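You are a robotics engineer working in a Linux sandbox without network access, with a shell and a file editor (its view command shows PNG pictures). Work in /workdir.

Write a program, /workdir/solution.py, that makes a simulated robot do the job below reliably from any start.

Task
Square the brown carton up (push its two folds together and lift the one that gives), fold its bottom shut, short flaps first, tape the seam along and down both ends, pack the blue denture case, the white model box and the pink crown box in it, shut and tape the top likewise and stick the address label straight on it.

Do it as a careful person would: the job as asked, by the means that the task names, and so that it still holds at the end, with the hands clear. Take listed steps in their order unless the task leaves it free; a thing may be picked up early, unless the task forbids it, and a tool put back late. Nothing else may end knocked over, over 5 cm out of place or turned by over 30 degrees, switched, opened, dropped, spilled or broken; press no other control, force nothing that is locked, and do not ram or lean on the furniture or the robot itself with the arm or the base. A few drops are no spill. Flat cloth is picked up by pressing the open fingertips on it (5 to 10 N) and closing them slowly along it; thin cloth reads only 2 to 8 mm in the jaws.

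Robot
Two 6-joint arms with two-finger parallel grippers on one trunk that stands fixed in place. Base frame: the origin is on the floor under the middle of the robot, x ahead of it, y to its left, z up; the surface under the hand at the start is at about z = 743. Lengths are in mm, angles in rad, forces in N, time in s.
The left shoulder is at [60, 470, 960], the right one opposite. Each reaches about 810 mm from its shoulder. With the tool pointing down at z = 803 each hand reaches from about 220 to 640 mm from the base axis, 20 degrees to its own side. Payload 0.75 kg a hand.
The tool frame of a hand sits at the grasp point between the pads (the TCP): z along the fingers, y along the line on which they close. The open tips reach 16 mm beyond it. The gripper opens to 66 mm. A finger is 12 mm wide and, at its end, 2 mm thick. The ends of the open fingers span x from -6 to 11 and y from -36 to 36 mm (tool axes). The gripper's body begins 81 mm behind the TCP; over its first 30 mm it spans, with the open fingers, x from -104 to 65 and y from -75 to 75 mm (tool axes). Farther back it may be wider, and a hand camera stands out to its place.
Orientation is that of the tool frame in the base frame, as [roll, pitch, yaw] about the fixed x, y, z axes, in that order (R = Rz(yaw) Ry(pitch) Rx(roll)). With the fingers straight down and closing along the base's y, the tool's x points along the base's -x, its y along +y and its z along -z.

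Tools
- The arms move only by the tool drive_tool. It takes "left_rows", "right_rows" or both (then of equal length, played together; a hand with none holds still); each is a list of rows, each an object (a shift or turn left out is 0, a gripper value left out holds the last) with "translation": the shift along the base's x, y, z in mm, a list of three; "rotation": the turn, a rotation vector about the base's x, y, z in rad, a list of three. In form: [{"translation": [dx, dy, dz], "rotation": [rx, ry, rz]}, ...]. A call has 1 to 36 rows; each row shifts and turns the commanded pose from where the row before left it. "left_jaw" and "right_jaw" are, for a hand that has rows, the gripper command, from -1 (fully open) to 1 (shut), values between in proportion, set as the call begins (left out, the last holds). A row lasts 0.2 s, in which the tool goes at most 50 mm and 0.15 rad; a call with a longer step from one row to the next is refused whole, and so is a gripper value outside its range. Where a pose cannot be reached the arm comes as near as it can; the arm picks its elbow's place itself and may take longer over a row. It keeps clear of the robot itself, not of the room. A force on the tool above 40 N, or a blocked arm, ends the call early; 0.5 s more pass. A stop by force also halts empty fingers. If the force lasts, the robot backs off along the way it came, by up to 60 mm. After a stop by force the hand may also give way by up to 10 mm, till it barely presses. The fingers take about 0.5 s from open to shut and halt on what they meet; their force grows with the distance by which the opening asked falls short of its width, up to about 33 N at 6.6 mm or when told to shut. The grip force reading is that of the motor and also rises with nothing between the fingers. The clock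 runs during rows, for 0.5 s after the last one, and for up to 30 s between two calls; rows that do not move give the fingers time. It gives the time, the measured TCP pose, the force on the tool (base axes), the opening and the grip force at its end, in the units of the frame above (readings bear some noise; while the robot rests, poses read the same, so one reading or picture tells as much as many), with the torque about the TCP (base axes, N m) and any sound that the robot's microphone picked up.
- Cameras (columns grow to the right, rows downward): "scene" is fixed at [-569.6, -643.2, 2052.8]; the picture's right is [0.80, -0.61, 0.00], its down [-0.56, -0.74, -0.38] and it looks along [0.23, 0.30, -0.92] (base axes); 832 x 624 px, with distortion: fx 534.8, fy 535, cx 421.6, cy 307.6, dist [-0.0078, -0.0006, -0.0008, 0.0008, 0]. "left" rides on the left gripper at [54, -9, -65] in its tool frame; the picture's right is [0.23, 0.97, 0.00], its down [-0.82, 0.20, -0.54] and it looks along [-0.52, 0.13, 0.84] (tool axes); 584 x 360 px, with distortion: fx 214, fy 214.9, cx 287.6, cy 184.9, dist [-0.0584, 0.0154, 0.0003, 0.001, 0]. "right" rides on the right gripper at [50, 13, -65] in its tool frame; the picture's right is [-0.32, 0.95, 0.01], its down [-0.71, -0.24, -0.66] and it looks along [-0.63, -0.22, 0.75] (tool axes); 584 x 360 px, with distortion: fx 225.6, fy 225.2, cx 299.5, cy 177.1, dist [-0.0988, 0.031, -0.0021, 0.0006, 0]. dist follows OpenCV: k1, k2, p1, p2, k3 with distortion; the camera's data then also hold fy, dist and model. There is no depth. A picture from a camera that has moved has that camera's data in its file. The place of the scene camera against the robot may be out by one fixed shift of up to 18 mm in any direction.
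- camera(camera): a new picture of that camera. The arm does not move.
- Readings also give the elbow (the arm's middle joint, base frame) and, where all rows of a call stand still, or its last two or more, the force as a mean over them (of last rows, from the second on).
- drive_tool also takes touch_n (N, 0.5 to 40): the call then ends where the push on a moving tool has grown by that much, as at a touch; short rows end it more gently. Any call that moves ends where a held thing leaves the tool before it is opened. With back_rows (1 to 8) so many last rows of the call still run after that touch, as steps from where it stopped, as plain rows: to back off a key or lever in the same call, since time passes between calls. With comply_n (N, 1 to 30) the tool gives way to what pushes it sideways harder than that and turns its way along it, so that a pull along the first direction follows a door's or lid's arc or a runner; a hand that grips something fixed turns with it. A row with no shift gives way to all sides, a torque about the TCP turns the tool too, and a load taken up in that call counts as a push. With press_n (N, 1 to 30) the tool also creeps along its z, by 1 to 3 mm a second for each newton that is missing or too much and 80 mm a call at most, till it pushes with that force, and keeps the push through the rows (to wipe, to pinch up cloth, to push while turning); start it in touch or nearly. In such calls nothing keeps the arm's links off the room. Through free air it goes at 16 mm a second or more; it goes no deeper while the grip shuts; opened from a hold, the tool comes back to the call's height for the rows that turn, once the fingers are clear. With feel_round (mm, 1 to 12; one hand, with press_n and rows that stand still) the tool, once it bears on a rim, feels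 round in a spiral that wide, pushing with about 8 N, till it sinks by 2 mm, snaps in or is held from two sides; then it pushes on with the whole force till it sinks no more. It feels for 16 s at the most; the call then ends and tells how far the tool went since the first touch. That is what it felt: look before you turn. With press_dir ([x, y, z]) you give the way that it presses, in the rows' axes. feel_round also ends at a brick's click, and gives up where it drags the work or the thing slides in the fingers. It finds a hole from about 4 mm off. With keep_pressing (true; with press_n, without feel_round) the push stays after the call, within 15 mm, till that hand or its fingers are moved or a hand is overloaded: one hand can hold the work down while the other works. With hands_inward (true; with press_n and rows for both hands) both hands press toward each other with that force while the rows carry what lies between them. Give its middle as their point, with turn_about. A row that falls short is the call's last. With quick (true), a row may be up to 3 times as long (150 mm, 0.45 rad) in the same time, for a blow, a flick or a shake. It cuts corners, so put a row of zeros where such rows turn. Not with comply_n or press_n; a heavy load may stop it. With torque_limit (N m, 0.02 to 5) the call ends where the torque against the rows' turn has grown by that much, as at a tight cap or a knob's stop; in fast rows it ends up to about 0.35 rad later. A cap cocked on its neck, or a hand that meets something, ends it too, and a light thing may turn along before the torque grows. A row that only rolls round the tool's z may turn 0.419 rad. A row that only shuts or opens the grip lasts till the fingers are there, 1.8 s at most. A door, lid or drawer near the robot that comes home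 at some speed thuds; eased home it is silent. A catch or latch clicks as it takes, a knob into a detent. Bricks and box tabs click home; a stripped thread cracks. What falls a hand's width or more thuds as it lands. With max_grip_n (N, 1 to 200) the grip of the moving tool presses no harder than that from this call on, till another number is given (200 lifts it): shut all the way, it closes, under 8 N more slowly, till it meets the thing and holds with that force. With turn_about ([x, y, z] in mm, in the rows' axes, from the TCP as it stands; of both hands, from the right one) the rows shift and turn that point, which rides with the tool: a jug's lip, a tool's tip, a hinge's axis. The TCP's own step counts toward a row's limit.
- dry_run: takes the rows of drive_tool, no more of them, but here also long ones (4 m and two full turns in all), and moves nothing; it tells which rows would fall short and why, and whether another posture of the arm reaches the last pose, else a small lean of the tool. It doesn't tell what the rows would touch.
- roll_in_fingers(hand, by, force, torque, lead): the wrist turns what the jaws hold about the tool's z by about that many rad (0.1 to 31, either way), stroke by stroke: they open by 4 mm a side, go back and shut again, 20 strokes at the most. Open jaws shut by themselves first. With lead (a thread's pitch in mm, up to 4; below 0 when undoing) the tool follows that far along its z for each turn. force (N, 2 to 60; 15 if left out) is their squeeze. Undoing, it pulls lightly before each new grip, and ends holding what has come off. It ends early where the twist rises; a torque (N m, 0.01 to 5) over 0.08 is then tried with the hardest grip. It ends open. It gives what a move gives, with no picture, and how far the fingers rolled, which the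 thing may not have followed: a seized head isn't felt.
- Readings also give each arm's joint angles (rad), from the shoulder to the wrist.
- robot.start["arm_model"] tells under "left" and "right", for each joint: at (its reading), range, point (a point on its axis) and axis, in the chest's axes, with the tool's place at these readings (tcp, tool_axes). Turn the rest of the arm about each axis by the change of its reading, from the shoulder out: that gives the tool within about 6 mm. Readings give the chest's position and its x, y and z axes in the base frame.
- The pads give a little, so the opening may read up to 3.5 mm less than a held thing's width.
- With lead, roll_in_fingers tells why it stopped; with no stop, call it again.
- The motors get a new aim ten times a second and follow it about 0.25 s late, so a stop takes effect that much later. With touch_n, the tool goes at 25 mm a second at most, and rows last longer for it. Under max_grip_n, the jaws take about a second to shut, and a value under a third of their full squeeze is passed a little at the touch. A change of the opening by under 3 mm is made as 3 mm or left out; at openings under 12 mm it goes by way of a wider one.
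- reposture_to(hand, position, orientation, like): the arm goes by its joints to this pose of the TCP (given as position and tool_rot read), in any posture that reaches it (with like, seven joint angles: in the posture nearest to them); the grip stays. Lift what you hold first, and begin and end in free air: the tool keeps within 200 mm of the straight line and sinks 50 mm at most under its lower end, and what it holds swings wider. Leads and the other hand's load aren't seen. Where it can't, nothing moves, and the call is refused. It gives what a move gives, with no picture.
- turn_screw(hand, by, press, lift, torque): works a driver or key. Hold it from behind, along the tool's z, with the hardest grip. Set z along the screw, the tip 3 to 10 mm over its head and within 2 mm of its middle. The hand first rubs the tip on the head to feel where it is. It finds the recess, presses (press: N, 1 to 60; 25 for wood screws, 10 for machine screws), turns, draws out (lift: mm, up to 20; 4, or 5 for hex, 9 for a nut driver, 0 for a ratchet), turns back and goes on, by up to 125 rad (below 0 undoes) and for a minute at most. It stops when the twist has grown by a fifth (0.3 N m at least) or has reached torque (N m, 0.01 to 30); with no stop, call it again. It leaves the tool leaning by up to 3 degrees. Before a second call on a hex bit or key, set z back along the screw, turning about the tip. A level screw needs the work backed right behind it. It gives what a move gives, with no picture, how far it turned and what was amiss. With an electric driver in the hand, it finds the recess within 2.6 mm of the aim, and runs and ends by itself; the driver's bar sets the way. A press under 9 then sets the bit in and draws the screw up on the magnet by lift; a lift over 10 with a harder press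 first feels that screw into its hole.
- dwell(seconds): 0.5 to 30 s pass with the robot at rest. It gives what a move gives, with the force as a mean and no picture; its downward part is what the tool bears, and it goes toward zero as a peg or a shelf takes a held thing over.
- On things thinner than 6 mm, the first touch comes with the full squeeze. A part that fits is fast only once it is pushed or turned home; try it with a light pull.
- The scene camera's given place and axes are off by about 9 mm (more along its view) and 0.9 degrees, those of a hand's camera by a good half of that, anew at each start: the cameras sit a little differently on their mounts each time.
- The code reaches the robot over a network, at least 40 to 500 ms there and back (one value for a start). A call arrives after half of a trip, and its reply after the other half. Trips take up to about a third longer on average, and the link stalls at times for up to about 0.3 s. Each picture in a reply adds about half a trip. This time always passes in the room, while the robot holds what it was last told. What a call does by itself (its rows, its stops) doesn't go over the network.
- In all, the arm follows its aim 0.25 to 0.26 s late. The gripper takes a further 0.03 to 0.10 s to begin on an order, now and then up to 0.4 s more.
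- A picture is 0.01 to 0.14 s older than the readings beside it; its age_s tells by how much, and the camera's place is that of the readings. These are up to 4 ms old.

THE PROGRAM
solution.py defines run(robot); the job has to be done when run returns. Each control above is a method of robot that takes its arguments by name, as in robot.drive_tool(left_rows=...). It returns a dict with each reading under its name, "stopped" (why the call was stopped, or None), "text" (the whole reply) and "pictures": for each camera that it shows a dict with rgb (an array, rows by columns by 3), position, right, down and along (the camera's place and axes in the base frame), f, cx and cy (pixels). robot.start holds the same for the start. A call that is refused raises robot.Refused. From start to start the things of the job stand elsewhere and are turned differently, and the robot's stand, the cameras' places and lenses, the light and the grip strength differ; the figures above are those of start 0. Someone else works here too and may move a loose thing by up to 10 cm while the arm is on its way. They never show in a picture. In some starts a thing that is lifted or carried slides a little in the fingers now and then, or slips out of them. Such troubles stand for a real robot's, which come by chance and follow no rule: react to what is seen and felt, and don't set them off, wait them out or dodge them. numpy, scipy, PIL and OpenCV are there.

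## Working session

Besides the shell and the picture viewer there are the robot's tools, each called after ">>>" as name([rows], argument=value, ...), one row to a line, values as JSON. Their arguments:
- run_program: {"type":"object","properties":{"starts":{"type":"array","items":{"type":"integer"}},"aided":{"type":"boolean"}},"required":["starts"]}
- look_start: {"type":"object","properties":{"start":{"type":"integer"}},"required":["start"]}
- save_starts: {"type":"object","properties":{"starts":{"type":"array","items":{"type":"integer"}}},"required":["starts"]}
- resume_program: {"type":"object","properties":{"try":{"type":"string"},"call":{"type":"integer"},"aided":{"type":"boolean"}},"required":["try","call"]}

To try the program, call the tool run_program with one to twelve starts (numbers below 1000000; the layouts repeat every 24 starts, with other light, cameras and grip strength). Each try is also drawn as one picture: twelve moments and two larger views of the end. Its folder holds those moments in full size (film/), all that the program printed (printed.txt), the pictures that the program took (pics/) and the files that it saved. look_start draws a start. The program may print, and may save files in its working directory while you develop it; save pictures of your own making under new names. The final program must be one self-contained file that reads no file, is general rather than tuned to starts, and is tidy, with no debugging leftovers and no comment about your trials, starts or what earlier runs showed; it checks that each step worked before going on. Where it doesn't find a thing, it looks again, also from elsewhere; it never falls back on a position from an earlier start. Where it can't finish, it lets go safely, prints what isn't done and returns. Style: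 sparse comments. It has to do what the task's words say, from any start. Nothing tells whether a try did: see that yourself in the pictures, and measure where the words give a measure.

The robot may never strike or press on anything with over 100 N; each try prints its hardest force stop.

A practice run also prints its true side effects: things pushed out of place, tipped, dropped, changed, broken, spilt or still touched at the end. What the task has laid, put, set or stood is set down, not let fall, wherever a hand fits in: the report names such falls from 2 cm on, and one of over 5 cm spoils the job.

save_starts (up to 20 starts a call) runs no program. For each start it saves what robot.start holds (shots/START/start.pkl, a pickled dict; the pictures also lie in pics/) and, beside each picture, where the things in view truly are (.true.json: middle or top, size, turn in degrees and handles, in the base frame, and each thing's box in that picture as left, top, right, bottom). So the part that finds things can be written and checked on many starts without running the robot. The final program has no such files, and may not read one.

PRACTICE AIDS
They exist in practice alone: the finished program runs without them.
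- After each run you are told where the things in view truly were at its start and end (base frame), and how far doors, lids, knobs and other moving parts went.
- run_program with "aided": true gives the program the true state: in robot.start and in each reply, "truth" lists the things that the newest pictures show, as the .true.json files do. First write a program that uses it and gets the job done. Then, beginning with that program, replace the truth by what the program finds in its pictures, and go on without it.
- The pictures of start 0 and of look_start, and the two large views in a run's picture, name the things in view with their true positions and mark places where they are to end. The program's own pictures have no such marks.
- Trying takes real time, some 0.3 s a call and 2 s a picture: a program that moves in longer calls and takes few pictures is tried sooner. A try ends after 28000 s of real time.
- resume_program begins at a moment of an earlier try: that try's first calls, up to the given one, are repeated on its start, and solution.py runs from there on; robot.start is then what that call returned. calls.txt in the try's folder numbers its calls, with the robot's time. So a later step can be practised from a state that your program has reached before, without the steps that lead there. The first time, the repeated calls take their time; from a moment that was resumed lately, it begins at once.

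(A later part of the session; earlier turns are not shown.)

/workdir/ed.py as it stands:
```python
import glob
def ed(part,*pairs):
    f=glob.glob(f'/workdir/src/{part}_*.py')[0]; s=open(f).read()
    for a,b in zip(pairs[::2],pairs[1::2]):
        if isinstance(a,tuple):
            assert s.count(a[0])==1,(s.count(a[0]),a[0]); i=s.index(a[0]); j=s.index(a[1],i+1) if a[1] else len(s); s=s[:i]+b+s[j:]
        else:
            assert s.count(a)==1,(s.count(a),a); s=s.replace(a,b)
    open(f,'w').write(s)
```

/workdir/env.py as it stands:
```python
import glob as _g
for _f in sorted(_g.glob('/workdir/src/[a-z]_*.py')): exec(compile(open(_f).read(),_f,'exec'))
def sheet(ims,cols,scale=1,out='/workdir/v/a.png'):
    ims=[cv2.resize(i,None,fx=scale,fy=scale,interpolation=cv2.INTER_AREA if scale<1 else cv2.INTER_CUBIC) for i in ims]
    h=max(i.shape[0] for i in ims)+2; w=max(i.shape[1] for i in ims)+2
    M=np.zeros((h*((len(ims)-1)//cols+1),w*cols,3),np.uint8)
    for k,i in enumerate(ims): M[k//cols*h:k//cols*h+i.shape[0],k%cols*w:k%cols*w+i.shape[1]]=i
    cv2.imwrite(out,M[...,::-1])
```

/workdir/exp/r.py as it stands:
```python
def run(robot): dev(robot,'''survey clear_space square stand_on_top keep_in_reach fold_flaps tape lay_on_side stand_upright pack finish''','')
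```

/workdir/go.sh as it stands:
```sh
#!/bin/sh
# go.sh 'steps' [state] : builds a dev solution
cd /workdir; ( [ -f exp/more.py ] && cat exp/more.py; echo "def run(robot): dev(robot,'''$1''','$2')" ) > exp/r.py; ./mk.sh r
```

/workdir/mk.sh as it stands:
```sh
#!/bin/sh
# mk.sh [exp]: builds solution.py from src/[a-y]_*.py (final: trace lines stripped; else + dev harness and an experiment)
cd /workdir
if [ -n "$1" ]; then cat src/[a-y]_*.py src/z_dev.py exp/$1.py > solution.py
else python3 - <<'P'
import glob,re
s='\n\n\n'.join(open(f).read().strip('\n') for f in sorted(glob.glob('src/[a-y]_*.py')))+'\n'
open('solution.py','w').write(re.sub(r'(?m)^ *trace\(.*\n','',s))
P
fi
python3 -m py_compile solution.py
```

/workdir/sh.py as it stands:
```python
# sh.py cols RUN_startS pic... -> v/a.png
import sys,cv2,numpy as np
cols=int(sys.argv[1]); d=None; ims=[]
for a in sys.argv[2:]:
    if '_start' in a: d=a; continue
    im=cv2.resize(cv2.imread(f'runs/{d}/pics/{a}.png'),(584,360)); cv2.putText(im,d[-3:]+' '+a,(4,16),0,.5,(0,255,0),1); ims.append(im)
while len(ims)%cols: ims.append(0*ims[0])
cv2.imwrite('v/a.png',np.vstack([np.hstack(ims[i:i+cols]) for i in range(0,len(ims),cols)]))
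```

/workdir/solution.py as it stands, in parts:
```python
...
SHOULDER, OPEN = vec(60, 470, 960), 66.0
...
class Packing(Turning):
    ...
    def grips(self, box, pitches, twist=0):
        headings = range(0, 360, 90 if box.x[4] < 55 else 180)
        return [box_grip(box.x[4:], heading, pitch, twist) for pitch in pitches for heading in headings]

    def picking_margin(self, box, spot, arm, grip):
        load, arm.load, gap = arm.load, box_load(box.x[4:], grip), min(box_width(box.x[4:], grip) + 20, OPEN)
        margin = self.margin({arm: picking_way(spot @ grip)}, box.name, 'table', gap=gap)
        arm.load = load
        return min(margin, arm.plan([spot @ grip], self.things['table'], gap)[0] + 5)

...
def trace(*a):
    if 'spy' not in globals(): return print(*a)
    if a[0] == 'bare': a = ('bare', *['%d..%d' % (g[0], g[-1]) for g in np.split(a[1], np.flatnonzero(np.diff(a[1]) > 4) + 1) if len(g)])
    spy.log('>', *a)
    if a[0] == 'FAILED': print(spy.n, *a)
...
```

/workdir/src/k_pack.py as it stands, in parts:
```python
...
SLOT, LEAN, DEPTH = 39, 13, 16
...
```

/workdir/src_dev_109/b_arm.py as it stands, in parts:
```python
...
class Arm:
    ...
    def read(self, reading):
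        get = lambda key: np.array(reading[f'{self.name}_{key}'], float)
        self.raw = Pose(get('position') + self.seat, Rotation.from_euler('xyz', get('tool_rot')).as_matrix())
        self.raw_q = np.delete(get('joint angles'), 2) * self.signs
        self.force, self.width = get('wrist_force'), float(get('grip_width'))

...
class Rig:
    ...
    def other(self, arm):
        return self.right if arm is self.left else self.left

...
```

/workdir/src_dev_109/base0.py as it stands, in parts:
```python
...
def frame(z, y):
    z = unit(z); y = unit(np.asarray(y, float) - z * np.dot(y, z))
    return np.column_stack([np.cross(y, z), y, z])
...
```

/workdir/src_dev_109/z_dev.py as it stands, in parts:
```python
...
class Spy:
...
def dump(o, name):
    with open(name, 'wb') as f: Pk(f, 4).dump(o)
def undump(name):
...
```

>>> run_program(starts=[293,229,284])

```text
start 293: the program ran to its end; ended at 1522 s after 848 calls; force stops 0; side effects: none; picture: runs/112_start293/film.png
truly, at the start (base frame, mm): brown carton middle [443.0, -34.0, 748.0], turned -87.0 degrees; blue denture case middle [515.0, 136.0, 766.0], turned -106.0 degrees; brown carton inside top [403.0, -36.0, 819.0], turned -87.0 degrees; white model box middle [395.0, 172.0, 771.0], turned -88.0 degrees; pink crown box middle [593.0, 104.0, 759.0], turned -155.0 degrees; address label middle [688.0, 146.0, 821.0], turned -74.0 degrees; new pink lower denture middle [555.0, 370.0, 756.0], turned -56.0 degrees; brass thumb nut middle [630.0, 479.0, 860.0], turned -104.0 degrees; brown carton left bottom flap middle [364.0, -8.0, 754.0], turned to 0.0 degrees (shut 90.0, open 0.0); brown carton front bottom flap middle [362.0, -38.0, 748.0], turned to 0.0 degrees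 (shut 90.0, open 0.0); blue upper cast middle [590.0, 540.0, 838.0], turned -104.0 degrees; brown carton back bottom flap middle [368.0, -178.0, 757.0], turned to 0.0 degrees (shut 90.0, open 0.0); articulator top plate middle [610.0, 534.0, 856.0], turned -104.0 degrees; pink upper denture middle [585.0, 541.0, 812.0], turned -104.0 degrees; brown carton left wall middle [441.0, -4.0, 754.0], turned to 2.0 degrees (shut 90.0, open 0.0); cracked brown lower denture middle [585.0, 541.0, 794.0], turned -104.0 degrees
truly, at the end (base frame, mm): brown carton middle [492.0, -227.0, 793.0], turned -82.0 degrees; blue denture case middle [434.0, -192.0, 773.0], turned 6.0 degrees; white model box middle [445.0, -279.0, 778.0], turned 7.0 degrees; pink crown box middle [450.0, -191.0, 807.0], turned 6.0 degrees; address label middle [688.0, 146.0, 821.0], turned -74.0 degrees; brown carton right top flap middle [435.0, -338.0, 871.0], turned to 0.0 degrees (shut 90.0, open 0.0); brown carton back top flap middle [351.0, -247.0, 875.0], turned to 0.9 degrees (shut 90.0, open 0.0); white felt cone middle [403.0, -551.0, 770.0], turned 63.0 degrees; brown carton right wall middle [434.0, -338.0, 793.0], turned to 89.7 degrees (shut 90.0, open 0.0); blue felt cone middle [457.0, -442.0, 762.0], turned 84.0 degrees; grey felt cone middle [470.0, -561.0, 766.0], turned 51.0 degrees; brown carton back wall middle [350.0, -247.0, 793.0], turned to 90.3 degrees (shut 90.0, open 0.0); brown carton front top flap middle [492.0, -227.0, 875.0], turned to 0.7 degrees (shut 90.0, open 0.0); brown carton right bottom flap middle [430.0, -303.0, 752.0], turned to 89.8 degrees (shut 90.0, open 0.0); blue upper cast middle [590.0, 540.0, 838.0], turned -104.0 degrees; black brush wheel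 middle [523.0, -480.0, 752.0], turned 114.0 degrees
truly, parts that move: brown carton left bottom flap turns from 90 (shut) to 0 (open) degrees: 0 at the start, 0 to 112.3 on the way, 89.8 at the end; brown carton front bottom flap turns from 90 (shut) to 0 (open) degrees: 0 at the start, 0 to 90.3 on the way, 90.2 at the end; brown carton back bottom flap turns from 90 (shut) to 0 (open) degrees: 0 at the start, 0 to 90.3 on the way, 90.2 at the end; brown carton left wall turns from 90 (shut) to 0 (open) degrees: 2 at the start, 2 to 135 on the way, 89.7 at the end; brown carton right bottom flap turns from 90 (shut) to 0 (open) degrees: -0 at the start, -0 to 105.2 on the way, 89.8 at the end; brown carton left top flap turns from 90 (shut) to 0 (open) degrees: 0 at the start, 0 to 0 on the way, -0 at the end; brown carton front top flap turns from 90 (shut) to 0 (open) degrees: 0 at the start, -0.7 to 3.7 on the way, 0.7 at the end; brown carton back wall turns from 90 (shut) to 0 (open) degrees: 178 at the start, 45 to 178 on the way, 90.3 at the end

start 229: the program ran to its end; ended at 1263 s after 665 calls; force stops 0; side effects: none; picture: runs/112_start229/film.png
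truly, at the start (base frame, mm): brown carton middle [396.0, -99.0, 744.0], turned -95.0 degrees; blue denture case middle [324.0, 156.0, 762.0], turned -49.0 degrees; brown carton inside top [356.0, -96.0, 816.0], turned -95.0 degrees; white model box middle [588.0, -5.0, 764.0], turned 161.0 degrees; pink crown box middle [394.0, 100.0, 754.0], turned 79.0 degrees; address label middle [599.0, 110.0, 818.0], turned -95.0 degrees; brown carton left bottom flap middle [321.0, -63.0, 751.0], turned to 0.0 degrees (shut 90.0, open 0.0); brown carton left wall middle [398.0, -69.0, 751.0], turned to 2.0 degrees (shut 90.0, open 0.0); brown carton front bottom flap middle [315.0, -93.0, 744.0], turned to 0.0 degrees (shut 90.0, open 0.0); brown carton back bottom flap middle [303.0, -232.0, 753.0], turned to 0.0 degrees (shut 90.0, open 0.0); brown carton back wall middle [385.0, -239.0, 753.0], turned to 178.0 degrees (shut 90.0, open 0.0); brown carton right bottom flap middle [305.0, -262.0, 747.0], turned to -0.0 degrees (shut 90.0, open 0.0); brown carton left top flap middle [476.0, -75.0, 751.0], turned to 0.0 degrees (shut 90.0, open 0.0); new pink lower denture middle [464.0, 309.0, 753.0], turned -82.0 degrees; brown carton right wall middle [382.0, -269.0, 747.0], turned to 2.0 degrees (shut 90.0, open 0.0); brown carton front top flap middle [477.0, -106.0, 744.0], turned to 0.0 degrees (shut 90.0, open 0.0)
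truly, at the end (base frame, mm): brown carton middle [431.0, -149.0, 790.0], turned -69.0 degrees; blue denture case middle [360.0, -133.0, 770.0], turned -158.0 degrees; white model box middle [399.0, -209.0, 772.0], turned 22.0 degrees; pink crown box middle [383.0, -126.0, 801.0], turned 21.0 degrees; address label middle [599.0, 110.0, 818.0], turned -95.0 degrees; brown carton right top flap middle [400.0, -269.0, 867.0], turned to -0.0 degrees (shut 90.0, open 0.0); blue felt cone middle [257.0, -499.0, 758.0], turned 60.0 degrees; blue upper cast middle [510.0, 475.0, 840.0], turned -89.0 degrees; red tape gun middle [401.0, -448.0, 771.0], turned -20.0 degrees; black brush wheel middle [328.0, -527.0, 748.0], turned 72.0 degrees; pink upper denture middle [504.0, 475.0, 813.0], turned -88.0 degrees; white felt cone middle [292.0, -601.0, 766.0], turned 142.0 degrees; articulator top plate middle [533.0, 476.0, 858.0], turned -88.0 degrees; brass thumb nut middle [565.0, 528.0, 863.0], turned -88.0 degrees; brown carton back top flap middle [297.0, -200.0, 871.0], turned to 0.9 degrees (shut 90.0, open 0.0); cracked brown lower denture middle [504.0, 475.0, 793.0], turned -88.0 degrees
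truly, parts that move: brown carton left bottom flap turns from 90 (shut) to 0 (open) degrees: 0 at the start, 0 to 115.2 on the way, 89.9 at the end; brown carton left wall turns from 90 (shut) to 0 (open) degrees: 2 at the start, 2 to 135 on the way, 89.8 at the end; brown carton front bottom flap turns from 90 (shut) to 0 (open) degrees: 0 at the start, 0 to 90.3 on the way, 90.2 at the end; brown carton back bottom flap turns from 90 (shut) to 0 (open) degrees: 0 at the start, 0 to 90.4 on the way, 90.2 at the end; brown carton back wall turns from 90 (shut) to 0 (open) degrees: 178 at the start, 45 to 178 on the way, 90.2 at the end; brown carton right bottom flap turns from 90 (shut) to 0 (open) degrees: -0 at the start, -0 to 106.1 on the way, 89.9 at the end; brown carton left top flap turns from 90 (shut) to 0 (open) degrees: 0 at the start, 0 to 0 on the way, 0 at the end; brown carton right wall turns from 90 (shut) to 0 (open) degrees: 2 at the start, 2 to 135 on the way, 89.8 at the end

start 284: the program ran to its end; ended at 1564 s after 768 calls; force stops 0; side effects: none; picture: runs/112_start284/film.png
truly, at the start (base frame, mm): blue denture case middle [400.0, 194.0, 763.0], turned -76.0 degrees; brown carton inside top [385.0, -123.0, 817.0], turned -76.0 degrees; white model box middle [302.0, 18.0, 768.0], turned -12.0 degrees; pink crown box middle [417.0, 38.0, 757.0], turned 2.0 degrees; address label middle [548.0, 149.0, 818.0], turned -76.0 degrees; brown carton left bottom flap middle [341.0, -103.0, 751.0], turned to 0.0 degrees (shut 90.0, open 0.0); brown carton front bottom flap middle [344.0, -133.0, 745.0], turned to 0.0 degrees (shut 90.0, open 0.0); brown carton back bottom flap middle [378.0, -269.0,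 754.0], turned to 0.0 degrees (shut 90.0, open 0.0); brown carton left wall middle [416.0, -85.0, 751.0], turned to 2.0 degrees (shut 90.0, open 0.0); brown carton back wall middle [457.0, -250.0, 754.0], turned to 178.0 degrees (shut 90.0, open 0.0); brown carton right bottom flap middle [389.0, -297.0, 747.0], turned to -0.0 degrees (shut 90.0, open 0.0); brown carton right wall middle [464.0, -279.0, 747.0], turned to 2.0 degrees (shut 90.0, open 0.0); brown carton left top flap middle [491.0, -66.0, 751.0], turned to 0.0 degrees (shut 90.0, open 0.0); brown carton front top flap middle [502.0, -94.0, 745.0], turned to 0.0 degrees (shut 90.0, open 0.0); new pink lower denture middle [356.0, 308.0, 753.0], turned -86.0 degrees; brown carton back top flap middle [536.0, -230.0, 754.0], turned to 0.0 degrees (shut 90.0, open 0.0)
truly, at the end (base frame, mm): brown carton middle [454.0, -190.0, 791.0], turned -82.0 degrees; blue denture case middle [398.0, -156.0, 777.0], turned -169.0 degrees; white model box middle [404.0, -242.0, 775.0], turned -168.0 degrees; pink crown box middle [411.0, -158.0, 817.0], turned 16.0 degrees; address label middle [548.0, 149.0, 818.0], turned -76.0 degrees; brass thumb nut middle [380.0, 517.0, 856.0], turned -67.0 degrees; articulator top plate middle [370.0, 459.0, 852.0], turned -67.0 degrees; blue upper cast middle [350.0, 452.0, 834.0], turned -67.0 degrees; brass thumb nut middle [418.0, 427.0, 856.0], turned -67.0 degrees; brown carton right top flap middle [397.0, -300.0, 868.0], turned to -0.0 degrees (shut 90.0, open 0.0); brown carton back top flap middle [312.0, -209.0, 872.0], turned to 0.8 degrees (shut 90.0, open 0.0); blue felt cone middle [423.0, -538.0, 759.0], turned 50.0 degrees; brown carton right wall middle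 [397.0, -300.0, 791.0], turned to 89.8 degrees (shut 90.0, open 0.0); white felt cone middle [421.0, -617.0, 767.0], turned 92.0 degrees; red scrap tray middle [334.0, 649.0, 754.0], turned -115.0 degrees; new pink lower denture middle [356.0, 308.0, 753.0], turned -86.0 degrees
truly, parts that move: brown carton left bottom flap turns from 90 (shut) to 0 (open) degrees: 0 at the start, 0 to 103.5 on the way, 89.9 at the end; brown carton front bottom flap turns from 90 (shut) to 0 (open) degrees: 0 at the start, 0 to 90.3 on the way, 90.2 at the end; brown carton back bottom flap turns from 90 (shut) to 0 (open) degrees: 0 at the start, -0.5 to 90.3 on the way, 90.2 at the end; brown carton left wall turns from 90 (shut) to 0 (open) degrees: 2 at the start, 2 to 135 on the way, 89.8 at the end; brown carton back wall turns from 90 (shut) to 0 (open) degrees: 178 at the start, 45 to 178 on the way, 90.2 at the end; brown carton right bottom flap turns from 90 (shut) to 0 (open) degrees: -0 at the start, -0 to 108.2 on the way, 89.9 at the end; brown carton right wall turns from 90 (shut) to 0 (open) degrees: 2 at the start, 2 to 135 on the way, 89.8 at the end; brown carton left top flap turns from 90 (shut) to 0 (open) degrees: 0 at the start, 0 to 0 on the way, -0 at the end
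Setback: the white model box is not where it was.
Setback: a thing has slipped out of the left hand.
Setback: the pink crown box is not where it was.
```

```bash
cd /workdir && ./mk.sh && export OMP_NUM_THREADS=1 && for s in 293 229 284; do echo == $s; grep -E "> (pack|picked|inside|trouble)|heard" runs/112_start$s/log.txt | grep -v rip | cut -c1-150; done; ls runs/112_start284/pics | grep png | sort -n | tail -42 | tr '\n' ' '
```

```text
== 293
#337    heard: snap
#376    heard: snap
#513    heard: snap
#628 > pack white right 34 -1 1 -129
#628 > pack relay blue  left 0 [390.   5.] 12
#647 > picked blue denture case left [81. 55. 40.] 57.3 5
#661 > pack blue  right 22 -1 1 35
#681 > picked blue denture case right [81. 55. 40.] 57.9 5
#697 > inside blue denture case [-44.  18.   7.] 0.65
#698 > pack white right 34 1 1 -129
#698 > pack relay white left 10 [390.   5.] 35
#717 > picked white model box left [83. 57. 49.] 56.3 5
#734 > pack white right 22 1 1 41
#757 > picked white model box right [83. 58. 48.] 56.6 5
#774 > inside white model box [43. 17.  7.] 0.68
#775 > pack pink  right 34 -1.0 1 -146
#775 > pack relay pink  left 33 [390.   5.] 16
#791 > picked pink crown box left [44. 39. 27.] 39.5 1
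#808 > pack pink  right 22 -1.0 1 22
#828 > picked pink crown box right [48. 39. 27.] 38.6 1
#844 > inside pink crown box [-46.  50.   8.] 0.58
== 229
#319    heard: snap
#384    heard: snap
#480 > pack blue  right 34 -1 1 -130
#480 > pack relay blue  left 10 [290.  30.] 28
#497 > picked blue denture case left [86. 58. 41.] 61.4 5
#513 > pack blue  right 22 -1 1 31
#534 > picked blue denture case right [88. 60. 39.] 61.5 5
#550 > inside blue denture case [-40.  10.   7.] 0.68
#551 > pack white right 34 1 1 -135
#551 > pack relay white left 65 [290.  30.] 10
#565 > picked white model box left [74. 51. 44.] 52.9 1
#586 > pack white right 22 1 1 24
#605 > picked white model box right [74. 51. 44.] 50.3 1
#622 > inside white model box [45. 22.  7.] 0.93
#623 > pack pink  right 22 -1.0 1 10
#644 > picked pink crown box right [42. 35. 25.] 34.3 1
#661 > inside pink crown box [-43.  54.   7.] 0.44
== 284
#320    heard: snap
#403    heard: snap
#497 > pack white right 22 -1 1 33
#507 > trouble the white model box is not where it was ['<lambda>', 'pack_box', 'pick_up', 'confirm']
#520 > pack white right 34 -1 1 -28
#520 > pack relay blue  left 10 [265.  30.] 12
#533 > picked blue denture case left [76. 52. 41.] 53.3 1
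#535 > trouble a thing has slipped out of the left hand ['<lambda>', 'bring_near', 'move_box', 'pick_up', 'move', 'move', 'play', 'note', 'note']
#551 > inside blue denture case [  97. -129.    7.] 0.0
#558 > pack blue  right 34 -1 1 8
#578 > picked blue denture case right [84. 39. 57.] 39.4 1
#594 > inside blue denture case [-42.  19.   7.] 0.73
#595 > pack white right 34 1 1 -28
#595 > pack relay white left 10 [265.  30.] 13
#612 > picked white model box left [76. 60. 46.] 56.7 5
#630 > pack white right 22 1 1 21
#654 > picked white model box right [73. 58. 50.] 57.0 5
#673 > inside white model box [47. 11.  7.] 0.51
#674 > pack pink  right 22 -1.0 1 14
#685 > trouble the pink crown box is not where it was ['<lambda>', 'pack_box', 'pick_up', 'confirm']
#698 > pack pink  right 34 -1.0 1 -128
#698 > pack relay pink  left 10 [290.   5.] 16
#710 > picked pink crown box left [47. 40. 26.] 47.4 1
#728 > pack pink  right 22 -1.0 1 23
#748 > picked pink crown box right [48. 40. 28.] 38.8 1
#764 > inside pink crown box [-61.  66.   7.] 0.46
#764 > inside pink crown box [-35.  31.  64.] 0.6
574_left.png 579_left.png 585_left.png 598_left.png 599_right.png 603_right.png 606_right.png 610_left.png 613_left.png 617_left.png 618_right.png 626_right.png 630_right.png 647_right.png 650_right.png 657_left.png 662_left.png 684_left.png 687_left.png 691_left.png 692_right.png 698_right.png 704_right.png 728_right.png 731_right.png 737_left.png 738_right.png 744_right.png 750_left.png 751_right.png 754_left.png 757_left.png 762_left.png 767_left.png 785_left.png 788_left.png 792_left.png 793_right.png 799_right.png 805_right.png 822_right.png 825_right.png 
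```

```bash
cd /workdir && export OMP_NUM_THREADS=1 && python3 sh.py 3 112_start284 610_left 650_right 825_right && cat src/i_fold.py
```

```text
# ---------------------------------------------------------------- folding

def short_flap_pose(rim, end, angle, off=0):
    tilt = np.interp(angle, (26, 78, 86, 100), (82, 30, 30, 46))
    point = vec(102 * end, 0, -3.5) + ry(-end * angle) @ vec(end * (2 + off), 0, 40)
    return rim @ tip_at(point, inward(end, tilt), 3 + 5 * np.clip((tilt + angle - 90) / 4, -1, 1))


def pinch_pose(rim, end, angle, up=4, back=0, inset=0):
    """Fingers astride the foot of a long flap, the inner one on the short flap."""
    return (rim @ Pose((66 * end, (72 - inset) * end, 0), rx(end * angle)) @ tip_at(up * UP, inward(end, 47))).ahead(-back)


def long_flap_pose(rim, end, side, angle, off=0):
    """The back of a finger against a long flap."""
    point = vec(20 * end, 72 * side, 0) + rx(side * angle) @ vec(0, side * (2 + off), 55 - angle / 7)
    tilt = np.interp(norm((rim @ (EY * 72 * side) - SHOULDER * (1, -end, 1))[:2]), (680, 750), (40, 56))
    return rim @ tip_at(point + EY * side * 9 * min(1, 2.5 * cosd(angle)), inward(end, tilt, 10 * (side < 0)), 8)


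def long_flap_push(rim, side, angle):
    return rim.R @ rx(side * angle) @ EY * -side


class Folding(Bench):
    def folding_ways(self, rim, sides=1):
        return [self.both(lambda e: [short_flap_pose(rim, e, 0, 35)] + [short_flap_pose(rim, e, a) for a in (0, 45, 86, 100)]),
                self.both(lambda e: [pinch_pose(rim, e, 0).raised(100)] + [pinch_pose(rim, e, a) for a in (0, 45)]),
                self.both(lambda e: [long_flap_pose(rim, e, sides * e, 20, 25).ahead(-60)]
                          + [long_flap_pose(rim, e, sides * e, a) for a in (20, 90)])]

    def fold_short_flaps(self):
        rim = self.carton.rim
        self.reach(self.folding_ways(rim)[0], 62)
        self.move(self.both(lambda e: short_flap_pose(rim, e, 0, 10)))
        self.settle(*self.arms, within=2)
        self.move(self.both(lambda e: short_flap_pose(rim, e, 0)), 5)
        for angles, force in (((12, 24), 3), ((36, 48), 4), ((58, 68), 4.5), ((77, 86), 5), ((93, 100), 5.5)):
            self.move(self.both(lambda e: [short_flap_pose(rim, e, a) for a in angles]), 7,
                      pushes=self.both(lambda e: rim.R @ ry(-e * angles[1]) @ EX * -force * e))
        self.bear_down(9)
        self.move(self.both(lambda e: [short_flap_pose(rim, e, a, 3) for a in (80, 65)]), 10,
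                  pushes=self.both(lambda e: NONE))
        self.lift(90)
        self.put(self.carton, changed(self.carton.x, [5 + LEFT, 5 + RIGHT], 48))

    def shove(self, poses, ways, force):
        """Moves soft arms against a springy flap, adding force until they arrive. Returns that force."""
        self.move(poses, 7, pushes={arm: way * force for arm, way in ways.items()})
        for _ in range(3):
            lag = np.mean([arm.lag @ way for arm, way in ways.items()])
            if abs(lag) < 3 or self.stopped:
                break
            force = np.clip(force + 0.8 * lag / np.mean([arm.spring(arm.goal_q, way) @ way for arm, way in ways.items()]), 0, 10)
            self.press({arm: way * force for arm, way in ways.items()}, 1)
        if lag > 20 and force == 10:
            raise Failed('a long flap jams')
        return force

    def start_long_flaps(self):
        """Holds the short flaps down while the long ones are bent over them, and creases the near one."""
        left, right = self.arms
        rim = self.carton.rim
        rest = {-1: self.carton.flaps[NEAR], 1: self.carton.flaps[FAR]}
        pinch = lambda angle, *how: self.both(lambda e: pinch_pose(rim, e, max(angle, rest[e]), *how))

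        def leave(arm):
            self.move({arm: pinch(22)[arm]}, pushes={arm: NONE})
            self.jaws({arm: 20}, 2)
            self.move({arm: pinch(22, 100, 10)[arm]}, 20)

        self.reach(self.folding_ways(rim)[1], 30)
        self.move(pinch(0, 84, 6, 3))
        self.settle(left, right)
        self.move(pinch(0, 22, 7, 3), 12)
        self.move(pinch(0, 3, 0, 3), 8, pushes=self.both(lambda e: -4.5 * UP))
        self.bear_down(10)
        self.move(pinch(0), gaps=self.both(lambda e: 0), hold=3, max_grip_n=200)
        for angle in (24, 36, 47):
            self.move(pinch(angle), spin=0.07)
            if max(left.width, right.width) > 10:
                self.move(pinch(0), spin=0.07)
                raise Failed('a long flap jams')
        leave(left)
        self.move({left: [long_flap_pose(rim, -1, -1, 20, 30).ahead(-50).raised(15), long_flap_pose(rim, -1, -1, 20, 12)]}, gaps={left: 14})
        force = 4
        for angle in (40, 65, 88):
            force = self.shove({left: long_flap_pose(rim, -1, -1, angle)}, {left: long_flap_push(rim, -1, angle)}, force + 1)
        leave(right)  # while the left hand still presses, or the carton follows the fingers
        self.move({left: [long_flap_pose(rim, -1, -1, 50, 20).ahead(-back) for back in (0, 90)]}, 12, pushes={left: NONE})
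        self.put(self.carton, vec(*self.carton.x[:5], 80, 80, 44, 22))

    def crease_long_flaps(self):
        rim, force = self.carton.rim, 4
        sides, _ = choose((1, -1), lambda k: self.margin(self.folding_ways(rim, k)[2], 'carton'), 12)
        rest = {-sides: self.carton.flaps[NEAR], sides: self.carton.flaps[FAR]}
        self.reach(self.folding_ways(rim, sides)[2], 14)
        self.move(self.both(lambda e: long_flap_pose(rim, e, sides * e, rest[e], 14)))
        for part in (0.15, 0.45, 0.75, 1):
            angles = {e: a + part * (88 - a) for e, a in rest.items()}
            force = self.shove(self.both(lambda e: long_flap_pose(rim, e, sides * e, angles[e])),
                               self.both(lambda e: long_flap_push(rim, sides * e, angles[e])), force + 0.7)
        self.move(self.both(lambda e: long_flap_pose(rim, e, sides * e, 50, 20)), 12, pushes=self.both(lambda e: NONE))
        self.lift(50)
        self.put(self.carton, vec(*self.carton.x[:5], 85, 85, 44, 44))

    def fold_flaps(self):
        """Creases all four flaps, the short ones first, going by the angles at which they are seen to rest."""
        for _ in range(9):
            short, long = self.carton.flaps[:NEAR], self.carton.flaps[NEAR:]
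            if long.min() > 34:
                return
            if long.max() > 28:
                self.attempt(self.crease_long_flaps)
            else:
                self.attempt(self.start_long_flaps if short.min() > 28 or long.max() > 12 else self.fold_short_flaps)
            self.locate_carton()
        raise Failed('the flaps do not fold')
```

View /workdir/v/a.png

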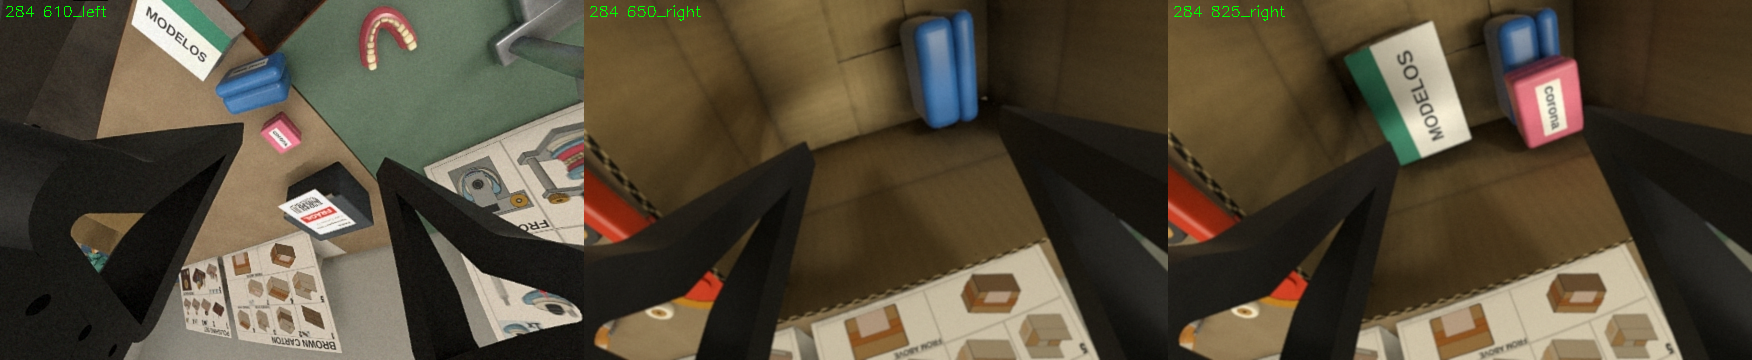

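```bash
cd /workdir && export OMP_NUM_THREADS=1 && python3 - <<'E'
from ed import ed
ed('k','''The small box goes onto the low one."""
        base, low = frame(self.carton.x), self.boxes[0]
''','''The small box goes onto the lower of the others."""
        base = frame(self.carton.x)
''',
'''            x = np.clip(self.packed[low][0], -SLOT, SLOT) if low in self.packed else x
            support += low.x[6]
''','''            low = min(self.packed, key=lambda other: other.x[6] + 4 * (other is self.boxes[1]))
            x = np.clip(self.packed[low][0], -SLOT, SLOT)
            slot, support = np.sign(x), support + low.x[6]
''',
'''        taken = [np.sign(self.packed[other][0]) for other in self.boxes[:2] if other in self.packed]
        slots = (taken + [1])[:1] if box is self.boxes[2] else [slot for slot in (-1, 1) if slot not in taken]
''','''        taken = [np.sign(self.packed[other][0]) for other in self.boxes[:2] if other in self.packed]
        slots = [slot for slot in (-1, 1) if slot not in taken] or [0]
''',
'or it would be brushed off the low one.','or it would be brushed off again.')
E
python3 mp.py 0,1 215 227 229; ls runs/112_start284/v7*.pkl | tr '\n' ' '; python3 - <<'E'
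exec(open('/workdir/env.py').read())
job,v,now=undump('runs/112_start284/v728.pkl'); print([b.x for b in job.boxes], job.in_hand, list(job.things)); 
import __main__
spy=Spy.__new__(Spy); job.robot=spy; dump((job,728,{}),'runs/112_start284/728.pkl')
E
./go.sh "pack keep_in_reach fold_flaps tape stick_label finish" 112_start284/728
```

```text
215 bBwWpP bBwWpP
227 BWP Bpw~WP
229 bBw~WP bBwWP
runs/112_start284/v703.pkl runs/112_start284/v708.pkl runs/112_start284/v725.pkl runs/112_start284/v728.pkl runs/112_start284/v733.pkl runs/112_start284/v739.pkl runs/112_start284/v745.pkl runs/112_start284/v761.pkl runs/112_start284/v764.pkl [array([ 386.4, -150.6,  754.3,    9.6,   83.6,   38.9,   57.5]), array([ 407.5, -242. ,  752.7, -171.7,   72.8,   57.6,   49.6]), array([290.1,   5.7, 739.5, -19.8,  46.7,  40.2,  26.4])] None ['stand', 'table', 'carton', 'address label', 'feeder', 'clutter', 'tape gun', 'pink crown box']
```

>>> resume_program(try="112_start284", call=728)

```text
start 284: the program ran to its end; ended at 2282 s after 381 calls; force stops 0; side effects: none; picture: runs/113_start284/film.png
truly, at the start (base frame, mm): blue denture case middle [400.0, 194.0, 763.0], turned -76.0 degrees; brown carton inside top [385.0, -123.0, 817.0], turned -76.0 degrees; white model box middle [302.0, 18.0, 768.0], turned -12.0 degrees; pink crown box middle [417.0, 38.0, 757.0], turned 2.0 degrees; address label middle [548.0, 149.0, 818.0], turned -76.0 degrees; brown carton left bottom flap middle [341.0, -103.0, 751.0], turned to 0.0 degrees (shut 90.0, open 0.0); brown carton front bottom flap middle [344.0, -133.0, 745.0], turned to 0.0 degrees (shut 90.0, open 0.0); brown carton back bottom flap middle [378.0, -269.0, 754.0], turned to 0.0 degrees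 (shut 90.0, open 0.0); brown carton left wall middle [416.0, -85.0, 751.0], turned to 2.0 degrees (shut 90.0, open 0.0); brown carton back wall middle [457.0, -250.0, 754.0], turned to 178.0 degrees (shut 90.0, open 0.0); brown carton right bottom flap middle [389.0, -297.0, 747.0], turned to -0.0 degrees (shut 90.0, open 0.0); brown carton right wall middle [464.0, -279.0, 747.0], turned to 2.0 degrees (shut 90.0, open 0.0); brown carton left top flap middle [491.0, -66.0, 751.0], turned to 0.0 degrees (shut 90.0, open 0.0); brown carton front top flap middle [502.0, -94.0, 745.0], turned to 0.0 degrees (shut 90.0, open 0.0); new pink lower denture middle [356.0, 308.0, 753.0], turned -86.0 degrees; brown carton back top flap middle [536.0, -230.0, 754.0], turned to 0.0 degrees (shut 90.0, open 0.0)
truly, at the end (base frame, mm): brown carton middle [453.0, -118.0, 791.0], turned -89.0 degrees; address label middle [404.0, -120.0, 838.0], turned -179.0 degrees; brass thumb nut middle [380.0, 517.0, 856.0], turned -67.0 degrees; articulator top plate middle [370.0, 459.0, 852.0], turned -67.0 degrees; blue upper cast middle [350.0, 452.0, 834.0], turned -67.0 degrees; brass thumb nut middle [418.0, 427.0, 856.0], turned -67.0 degrees; blue felt cone middle [423.0, -538.0, 759.0], turned 50.0 degrees; white felt cone middle [421.0, -617.0, 767.0], turned 92.0 degrees; red scrap tray middle [334.0, 649.0, 754.0], turned -115.0 degrees; new pink lower denture middle [356.0, 308.0, 753.0], turned -86.0 degrees; black brush wheel middle [500.0, -553.0, 749.0], turned 95.0 degrees; brown carton right top flap middle [382.0, -187.0, 832.0], turned to 90.0 degrees (shut 90.0, open 0.0); grey felt cone middle [421.0, -681.0, 763.0], turned 71.0 degrees; brown carton right wall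 middle [383.0, -223.0, 791.0], turned to 89.0 degrees (shut 90.0, open 0.0); red tape gun middle [535.0, -439.0, 772.0], turned 17.0 degrees; articulator leaflet middle [622.0, 555.0, 876.0], turned -76.0 degrees
truly, parts that move: brown carton left bottom flap turns from 90 (shut) to 0 (open) degrees: 0 at the start, 0 to 103.5 on the way, 89.7 at the end; brown carton front bottom flap turns from 90 (shut) to 0 (open) degrees: 0 at the start, 0 to 90.3 on the way, 90 at the end; brown carton back bottom flap turns from 90 (shut) to 0 (open) degrees: 0 at the start, -0.5 to 90.3 on the way, 90 at the end; brown carton left wall turns from 90 (shut) to 0 (open) degrees: 2 at the start, 2 to 135 on the way, 89 at the end; brown carton back wall turns from 90 (shut) to 0 (open) degrees: 178 at the start, 45 to 178 on the way, 91 at the end; brown carton right bottom flap turns from 90 (shut) to 0 (open) degrees: -0 at the start, -0 to 108.2 on the way, 89.7 at the end; brown carton right wall turns from 90 (shut) to 0 (open) degrees: 2 at the start, 2 to 135 on the way, 89 at the end; brown carton left top flap turns from 90 (shut) to 0 (open) degrees: 0 at the start, 0 to 102 on the way, 90 at the end
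```

```bash
cd /workdir && export OMP_NUM_THREADS=1 && grep -E "> (pack|picked|inside|trouble|see carton)|thud" runs/113_start284/log.txt | cut -c1-150; P=$(ls runs/113_start284/pics | grep png | sort -n | sed 's/.png//'); echo $P | cut -c1-200; python3 sh.py 3 113_start284 $(echo "$P" | grep -v scene | sed -n '7,8p') $(echo "$P" | tail -1); ./mk.sh; diff final_109.py solution.py; awk 'length>135' solution.py | wc -l; python3 -m pyflakes solution.py 2>&1 | head
```

```text
#728 > pack pink  right 22 0 1 16
#733 > see carton 381 -199 740 -82 0 0 0 2 -1 0.66 
#744 > picked pink crown box right [47. 40. 26.] 47.7 1
#760 > inside pink crown box [45. 55.  7.] 0.65
#783 > see carton 377 -121 740 -83 -0 0 -1 4 0 0.66 
#806 > see carton 381 -122 740 -84 0 56 53 1 1 0.71 
#842 > see carton 381 -120 740 -87 -1 87 88 48 25 0.80 
#858 > see carton 379 -121 740 -88 -1 87 88 50 42 0.78 
#892 > see carton 379 -121 740 -88 -1 85 89 48 42 0.85 
#916 > see carton 378 -121 739 -87 -1 90 90 90 90 0.76 
#960 > see carton 378 -121 739 -87 -1 90 90 90 90 0.81 
#1034 > see carton 378 -122 739 -88 -1 90 90 90 90 0.54 
#1066 > see carton 379 -122 740 -88 -1 90 90 90 90 0.56 
#1101 > see carton 378 -121 740 -88 -1 90 90 90 90 0.62 
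789_left 793_left 794_right 800_right 803_right 819_right 822_right 844_left 845_right 868_left 869_right 905_left 906_right 921_left 922_right 926_right 929_right 947_left 950_left 954_left 957_left 
2079,2080c2079,2080
< def box_grip(size, heading, pitch):
<     """The hand on a box, in the box's frame."""
---
> def box_grip(size, heading, pitch, twist):
>     """The hand on a box, in the box's frame. Jaws that come a little twisted turn the box as they shut."""
2083c2083,2084
<     return Pose(R=rz(heading)) @ tip_at((ahead, 0, max(size[2] - DEPTH, 11)), pointing(pitch))
---
>     hand = tip_at((ahead, 0, max(size[2] - DEPTH, 11)), pointing(pitch))
>     return Pose(R=rz(heading)) @ Pose(hand.p, rz(twist) @ hand.R)
2103c2104,2105
<     return abs(grip.R[:, 1]) @ size
---
>     across = abs(grip.R[:, 1])
>     return size[across.argmax()] / across.max()
2122a2125,2127
>     def nearest_arm(self, box):
>         return min(self.arms, key=lambda arm: distance(arm, box.x[:3]))
> 
2124,2125c2129,2130
<         """The hand's way down between the flaps. The small box goes onto the low one."""
<         base, low = frame(self.carton.x), self.boxes[0]
---
>         """The hand's way down between the flaps. The small box goes onto the lower of the others."""
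>         base = frame(self.carton.x)
2129,2130c2134,2136
<             x = np.clip(self.packed[low][0], -SLOT, SLOT) if low in self.packed else x
<             support += low.x[6]
---
>             low = min(self.packed, key=lambda other: other.x[6] + 4 * (other is self.boxes[1]))
>             x = np.clip(self.packed[low][0], -SLOT, SLOT)
>             slot, support = np.sign(x), support + low.x[6]
2140,2141c2146,2148
<     def grips(self, box, pitches):
<         return [box_grip(box.x[4:], heading, pitch) for pitch in pitches for heading in range(0, 360, 90 if box.x[4] < 55 else 180)]
---
>     def grips(self, box, pitches, twist=0):
>         headings = range(0, 360, 90 if box.x[4] < 55 else 180)
>         return [box_grip(box.x[4:], heading, pitch, twist) for pitch in pitches for heading in headings]
2152c2159
<         slots = (taken + [1])[:1] if box is self.boxes[2] else [slot for slot in (-1, 1) if slot not in taken]
---
>         slots = [slot for slot in (-1, 1) if slot not in taken] or [0]
2165,2166c2172,2176
<         options = [(min(self.picking_margin(box, frame(box.x), arm, grip), 8) - 5 * (grip.R[2, 2] > -0.8), arm, grip)
<                    for grip in self.grips(box, (10, 0, 22, 33, -12, 45, 55, 65)) for arm in self.arms]
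---
>         options = []
>         for twist in (0, 13, -13) if box.x[5] < OPEN - 12 else (0,):
>             if all(option[0] < 2 for option in options):
>                 options += [(min(self.picking_margin(box, frame(box.x), arm, grip), 8) - 5 * (grip.R[2, 2] > -0.8) - abs(twist) / 9,
>                              arm, grip) for grip in self.grips(box, (10, 0, 22, 33, -12, 45, 55, 65), twist) for arm in self.arms]
2298a2309,2324
>     def next_step(self, moved):
>         """The box to handle next and what to do with it. The small one goes in last, or it would be brushed off again."""
>         small = self.boxes[2]
>         ready = [box for box in self.unpacked() if box is not small] or [small]
>         (box, (plan, _)), margin = choose(((b, self.plan_packing(b, frame(b.x))) for b in ready),
>                                           lambda o: o[1][1] + 6 * moved.count(o[0]), 4)
>         if margin >= 4:
>             return box, lambda: self.pack_box(box, *plan)
>         box, margin = choose(ready, lambda b: self.plan_fetching(b)[0][0], 4)
>         if margin < -3 and small not in (box, *moved, *self.packed) and norm(small.x[:2] - box.x[:2]) < 130:
>             moved.append(small)
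>             keep_off = self.things['carton'] + self.things[box.name]
>             return small, lambda: self.move_box(small, self.nearest_arm(small), keep_off, lambda spot: 8)
>         moved.append(box)
>         return box, lambda: self.bring_near(box)
> 
2301,2302c2327,2328
<         for _ in range(14):
<             if not (ready := self.unpacked()):
---
>         for _ in range(16):
>             if not self.unpacked():
2304,2311c2330,2331
<             if ready[1:] and (ready[0] is self.boxes[0] or self.plan_fetching(ready[0])[0][0] >= 4):
<                 del ready[-1]
<             (box, (plan, _)), margin = choose(((b, self.plan_packing(b, frame(b.x))) for b in ready),
<                                               lambda o: o[1][1] + 6 * moved.count(o[0]), 4)
<             if margin < 4:
<                 box = choose(ready, lambda b: self.plan_fetching(b)[0][0], 4)[0]
<                 moved.append(box)
<             if not self.attempt(lambda: self.pack_box(box, *plan) if margin >= 4 else self.bring_near(box)):
---
>             box, step = self.next_step(moved)
>             if not self.attempt(step):
2436c2456
<             taker = min(self.arms, key=lambda arm: distance(arm, box.x[:3]))
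---
>             taker = self.nearest_arm(box)
5
python3.13: No module named pyflakes
```

View /workdir/v/a.png

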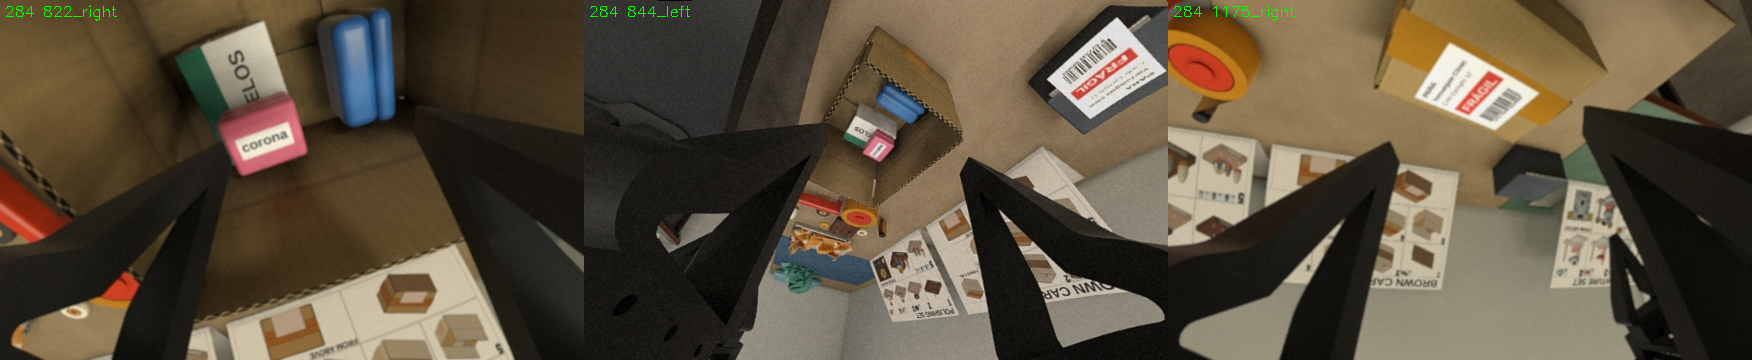

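```bash
cd /workdir && export OMP_NUM_THREADS=1 && python3 - <<'E'
from ed import ed
ed('k',('        options = []\n        for twist','        return sorted(options, key'),'''        rating = lambda arm, grip: min(self.picking_margin(box, frame(box.x), arm, grip), 8) - 5 * (grip.R[2, 2] > -0.8)
        options = []
        for twist in (0, 13, -13) if box.x[5] < OPEN - 12 else (0,):
            if all(option[0] < 2 for option in options):
                options += [(rating(arm, grip) - abs(twist) / 9, arm, grip)
                            for grip in self.grips(box, (10, 0, 22, 33, -12, 45, 55, 65), twist) for arm in self.arms]
''','The small one goes in last, or it would be brushed off again.','The small one goes in last, as it lies on top.')
E
python3 mp.py 0,2 221 229; python3 mc.py 2 284 229; ./mk.sh && cp solution.py final_114.py && cp -r src src_dev_114 && grep -c "trace(" solution.py
```

```text
221 bBwWp~P bBwWp~P
229 bBw~WP bBw~WP
2 284 1182s cpu 18 sl 1
2 229 1233s cpu 19 sl 2
1
```

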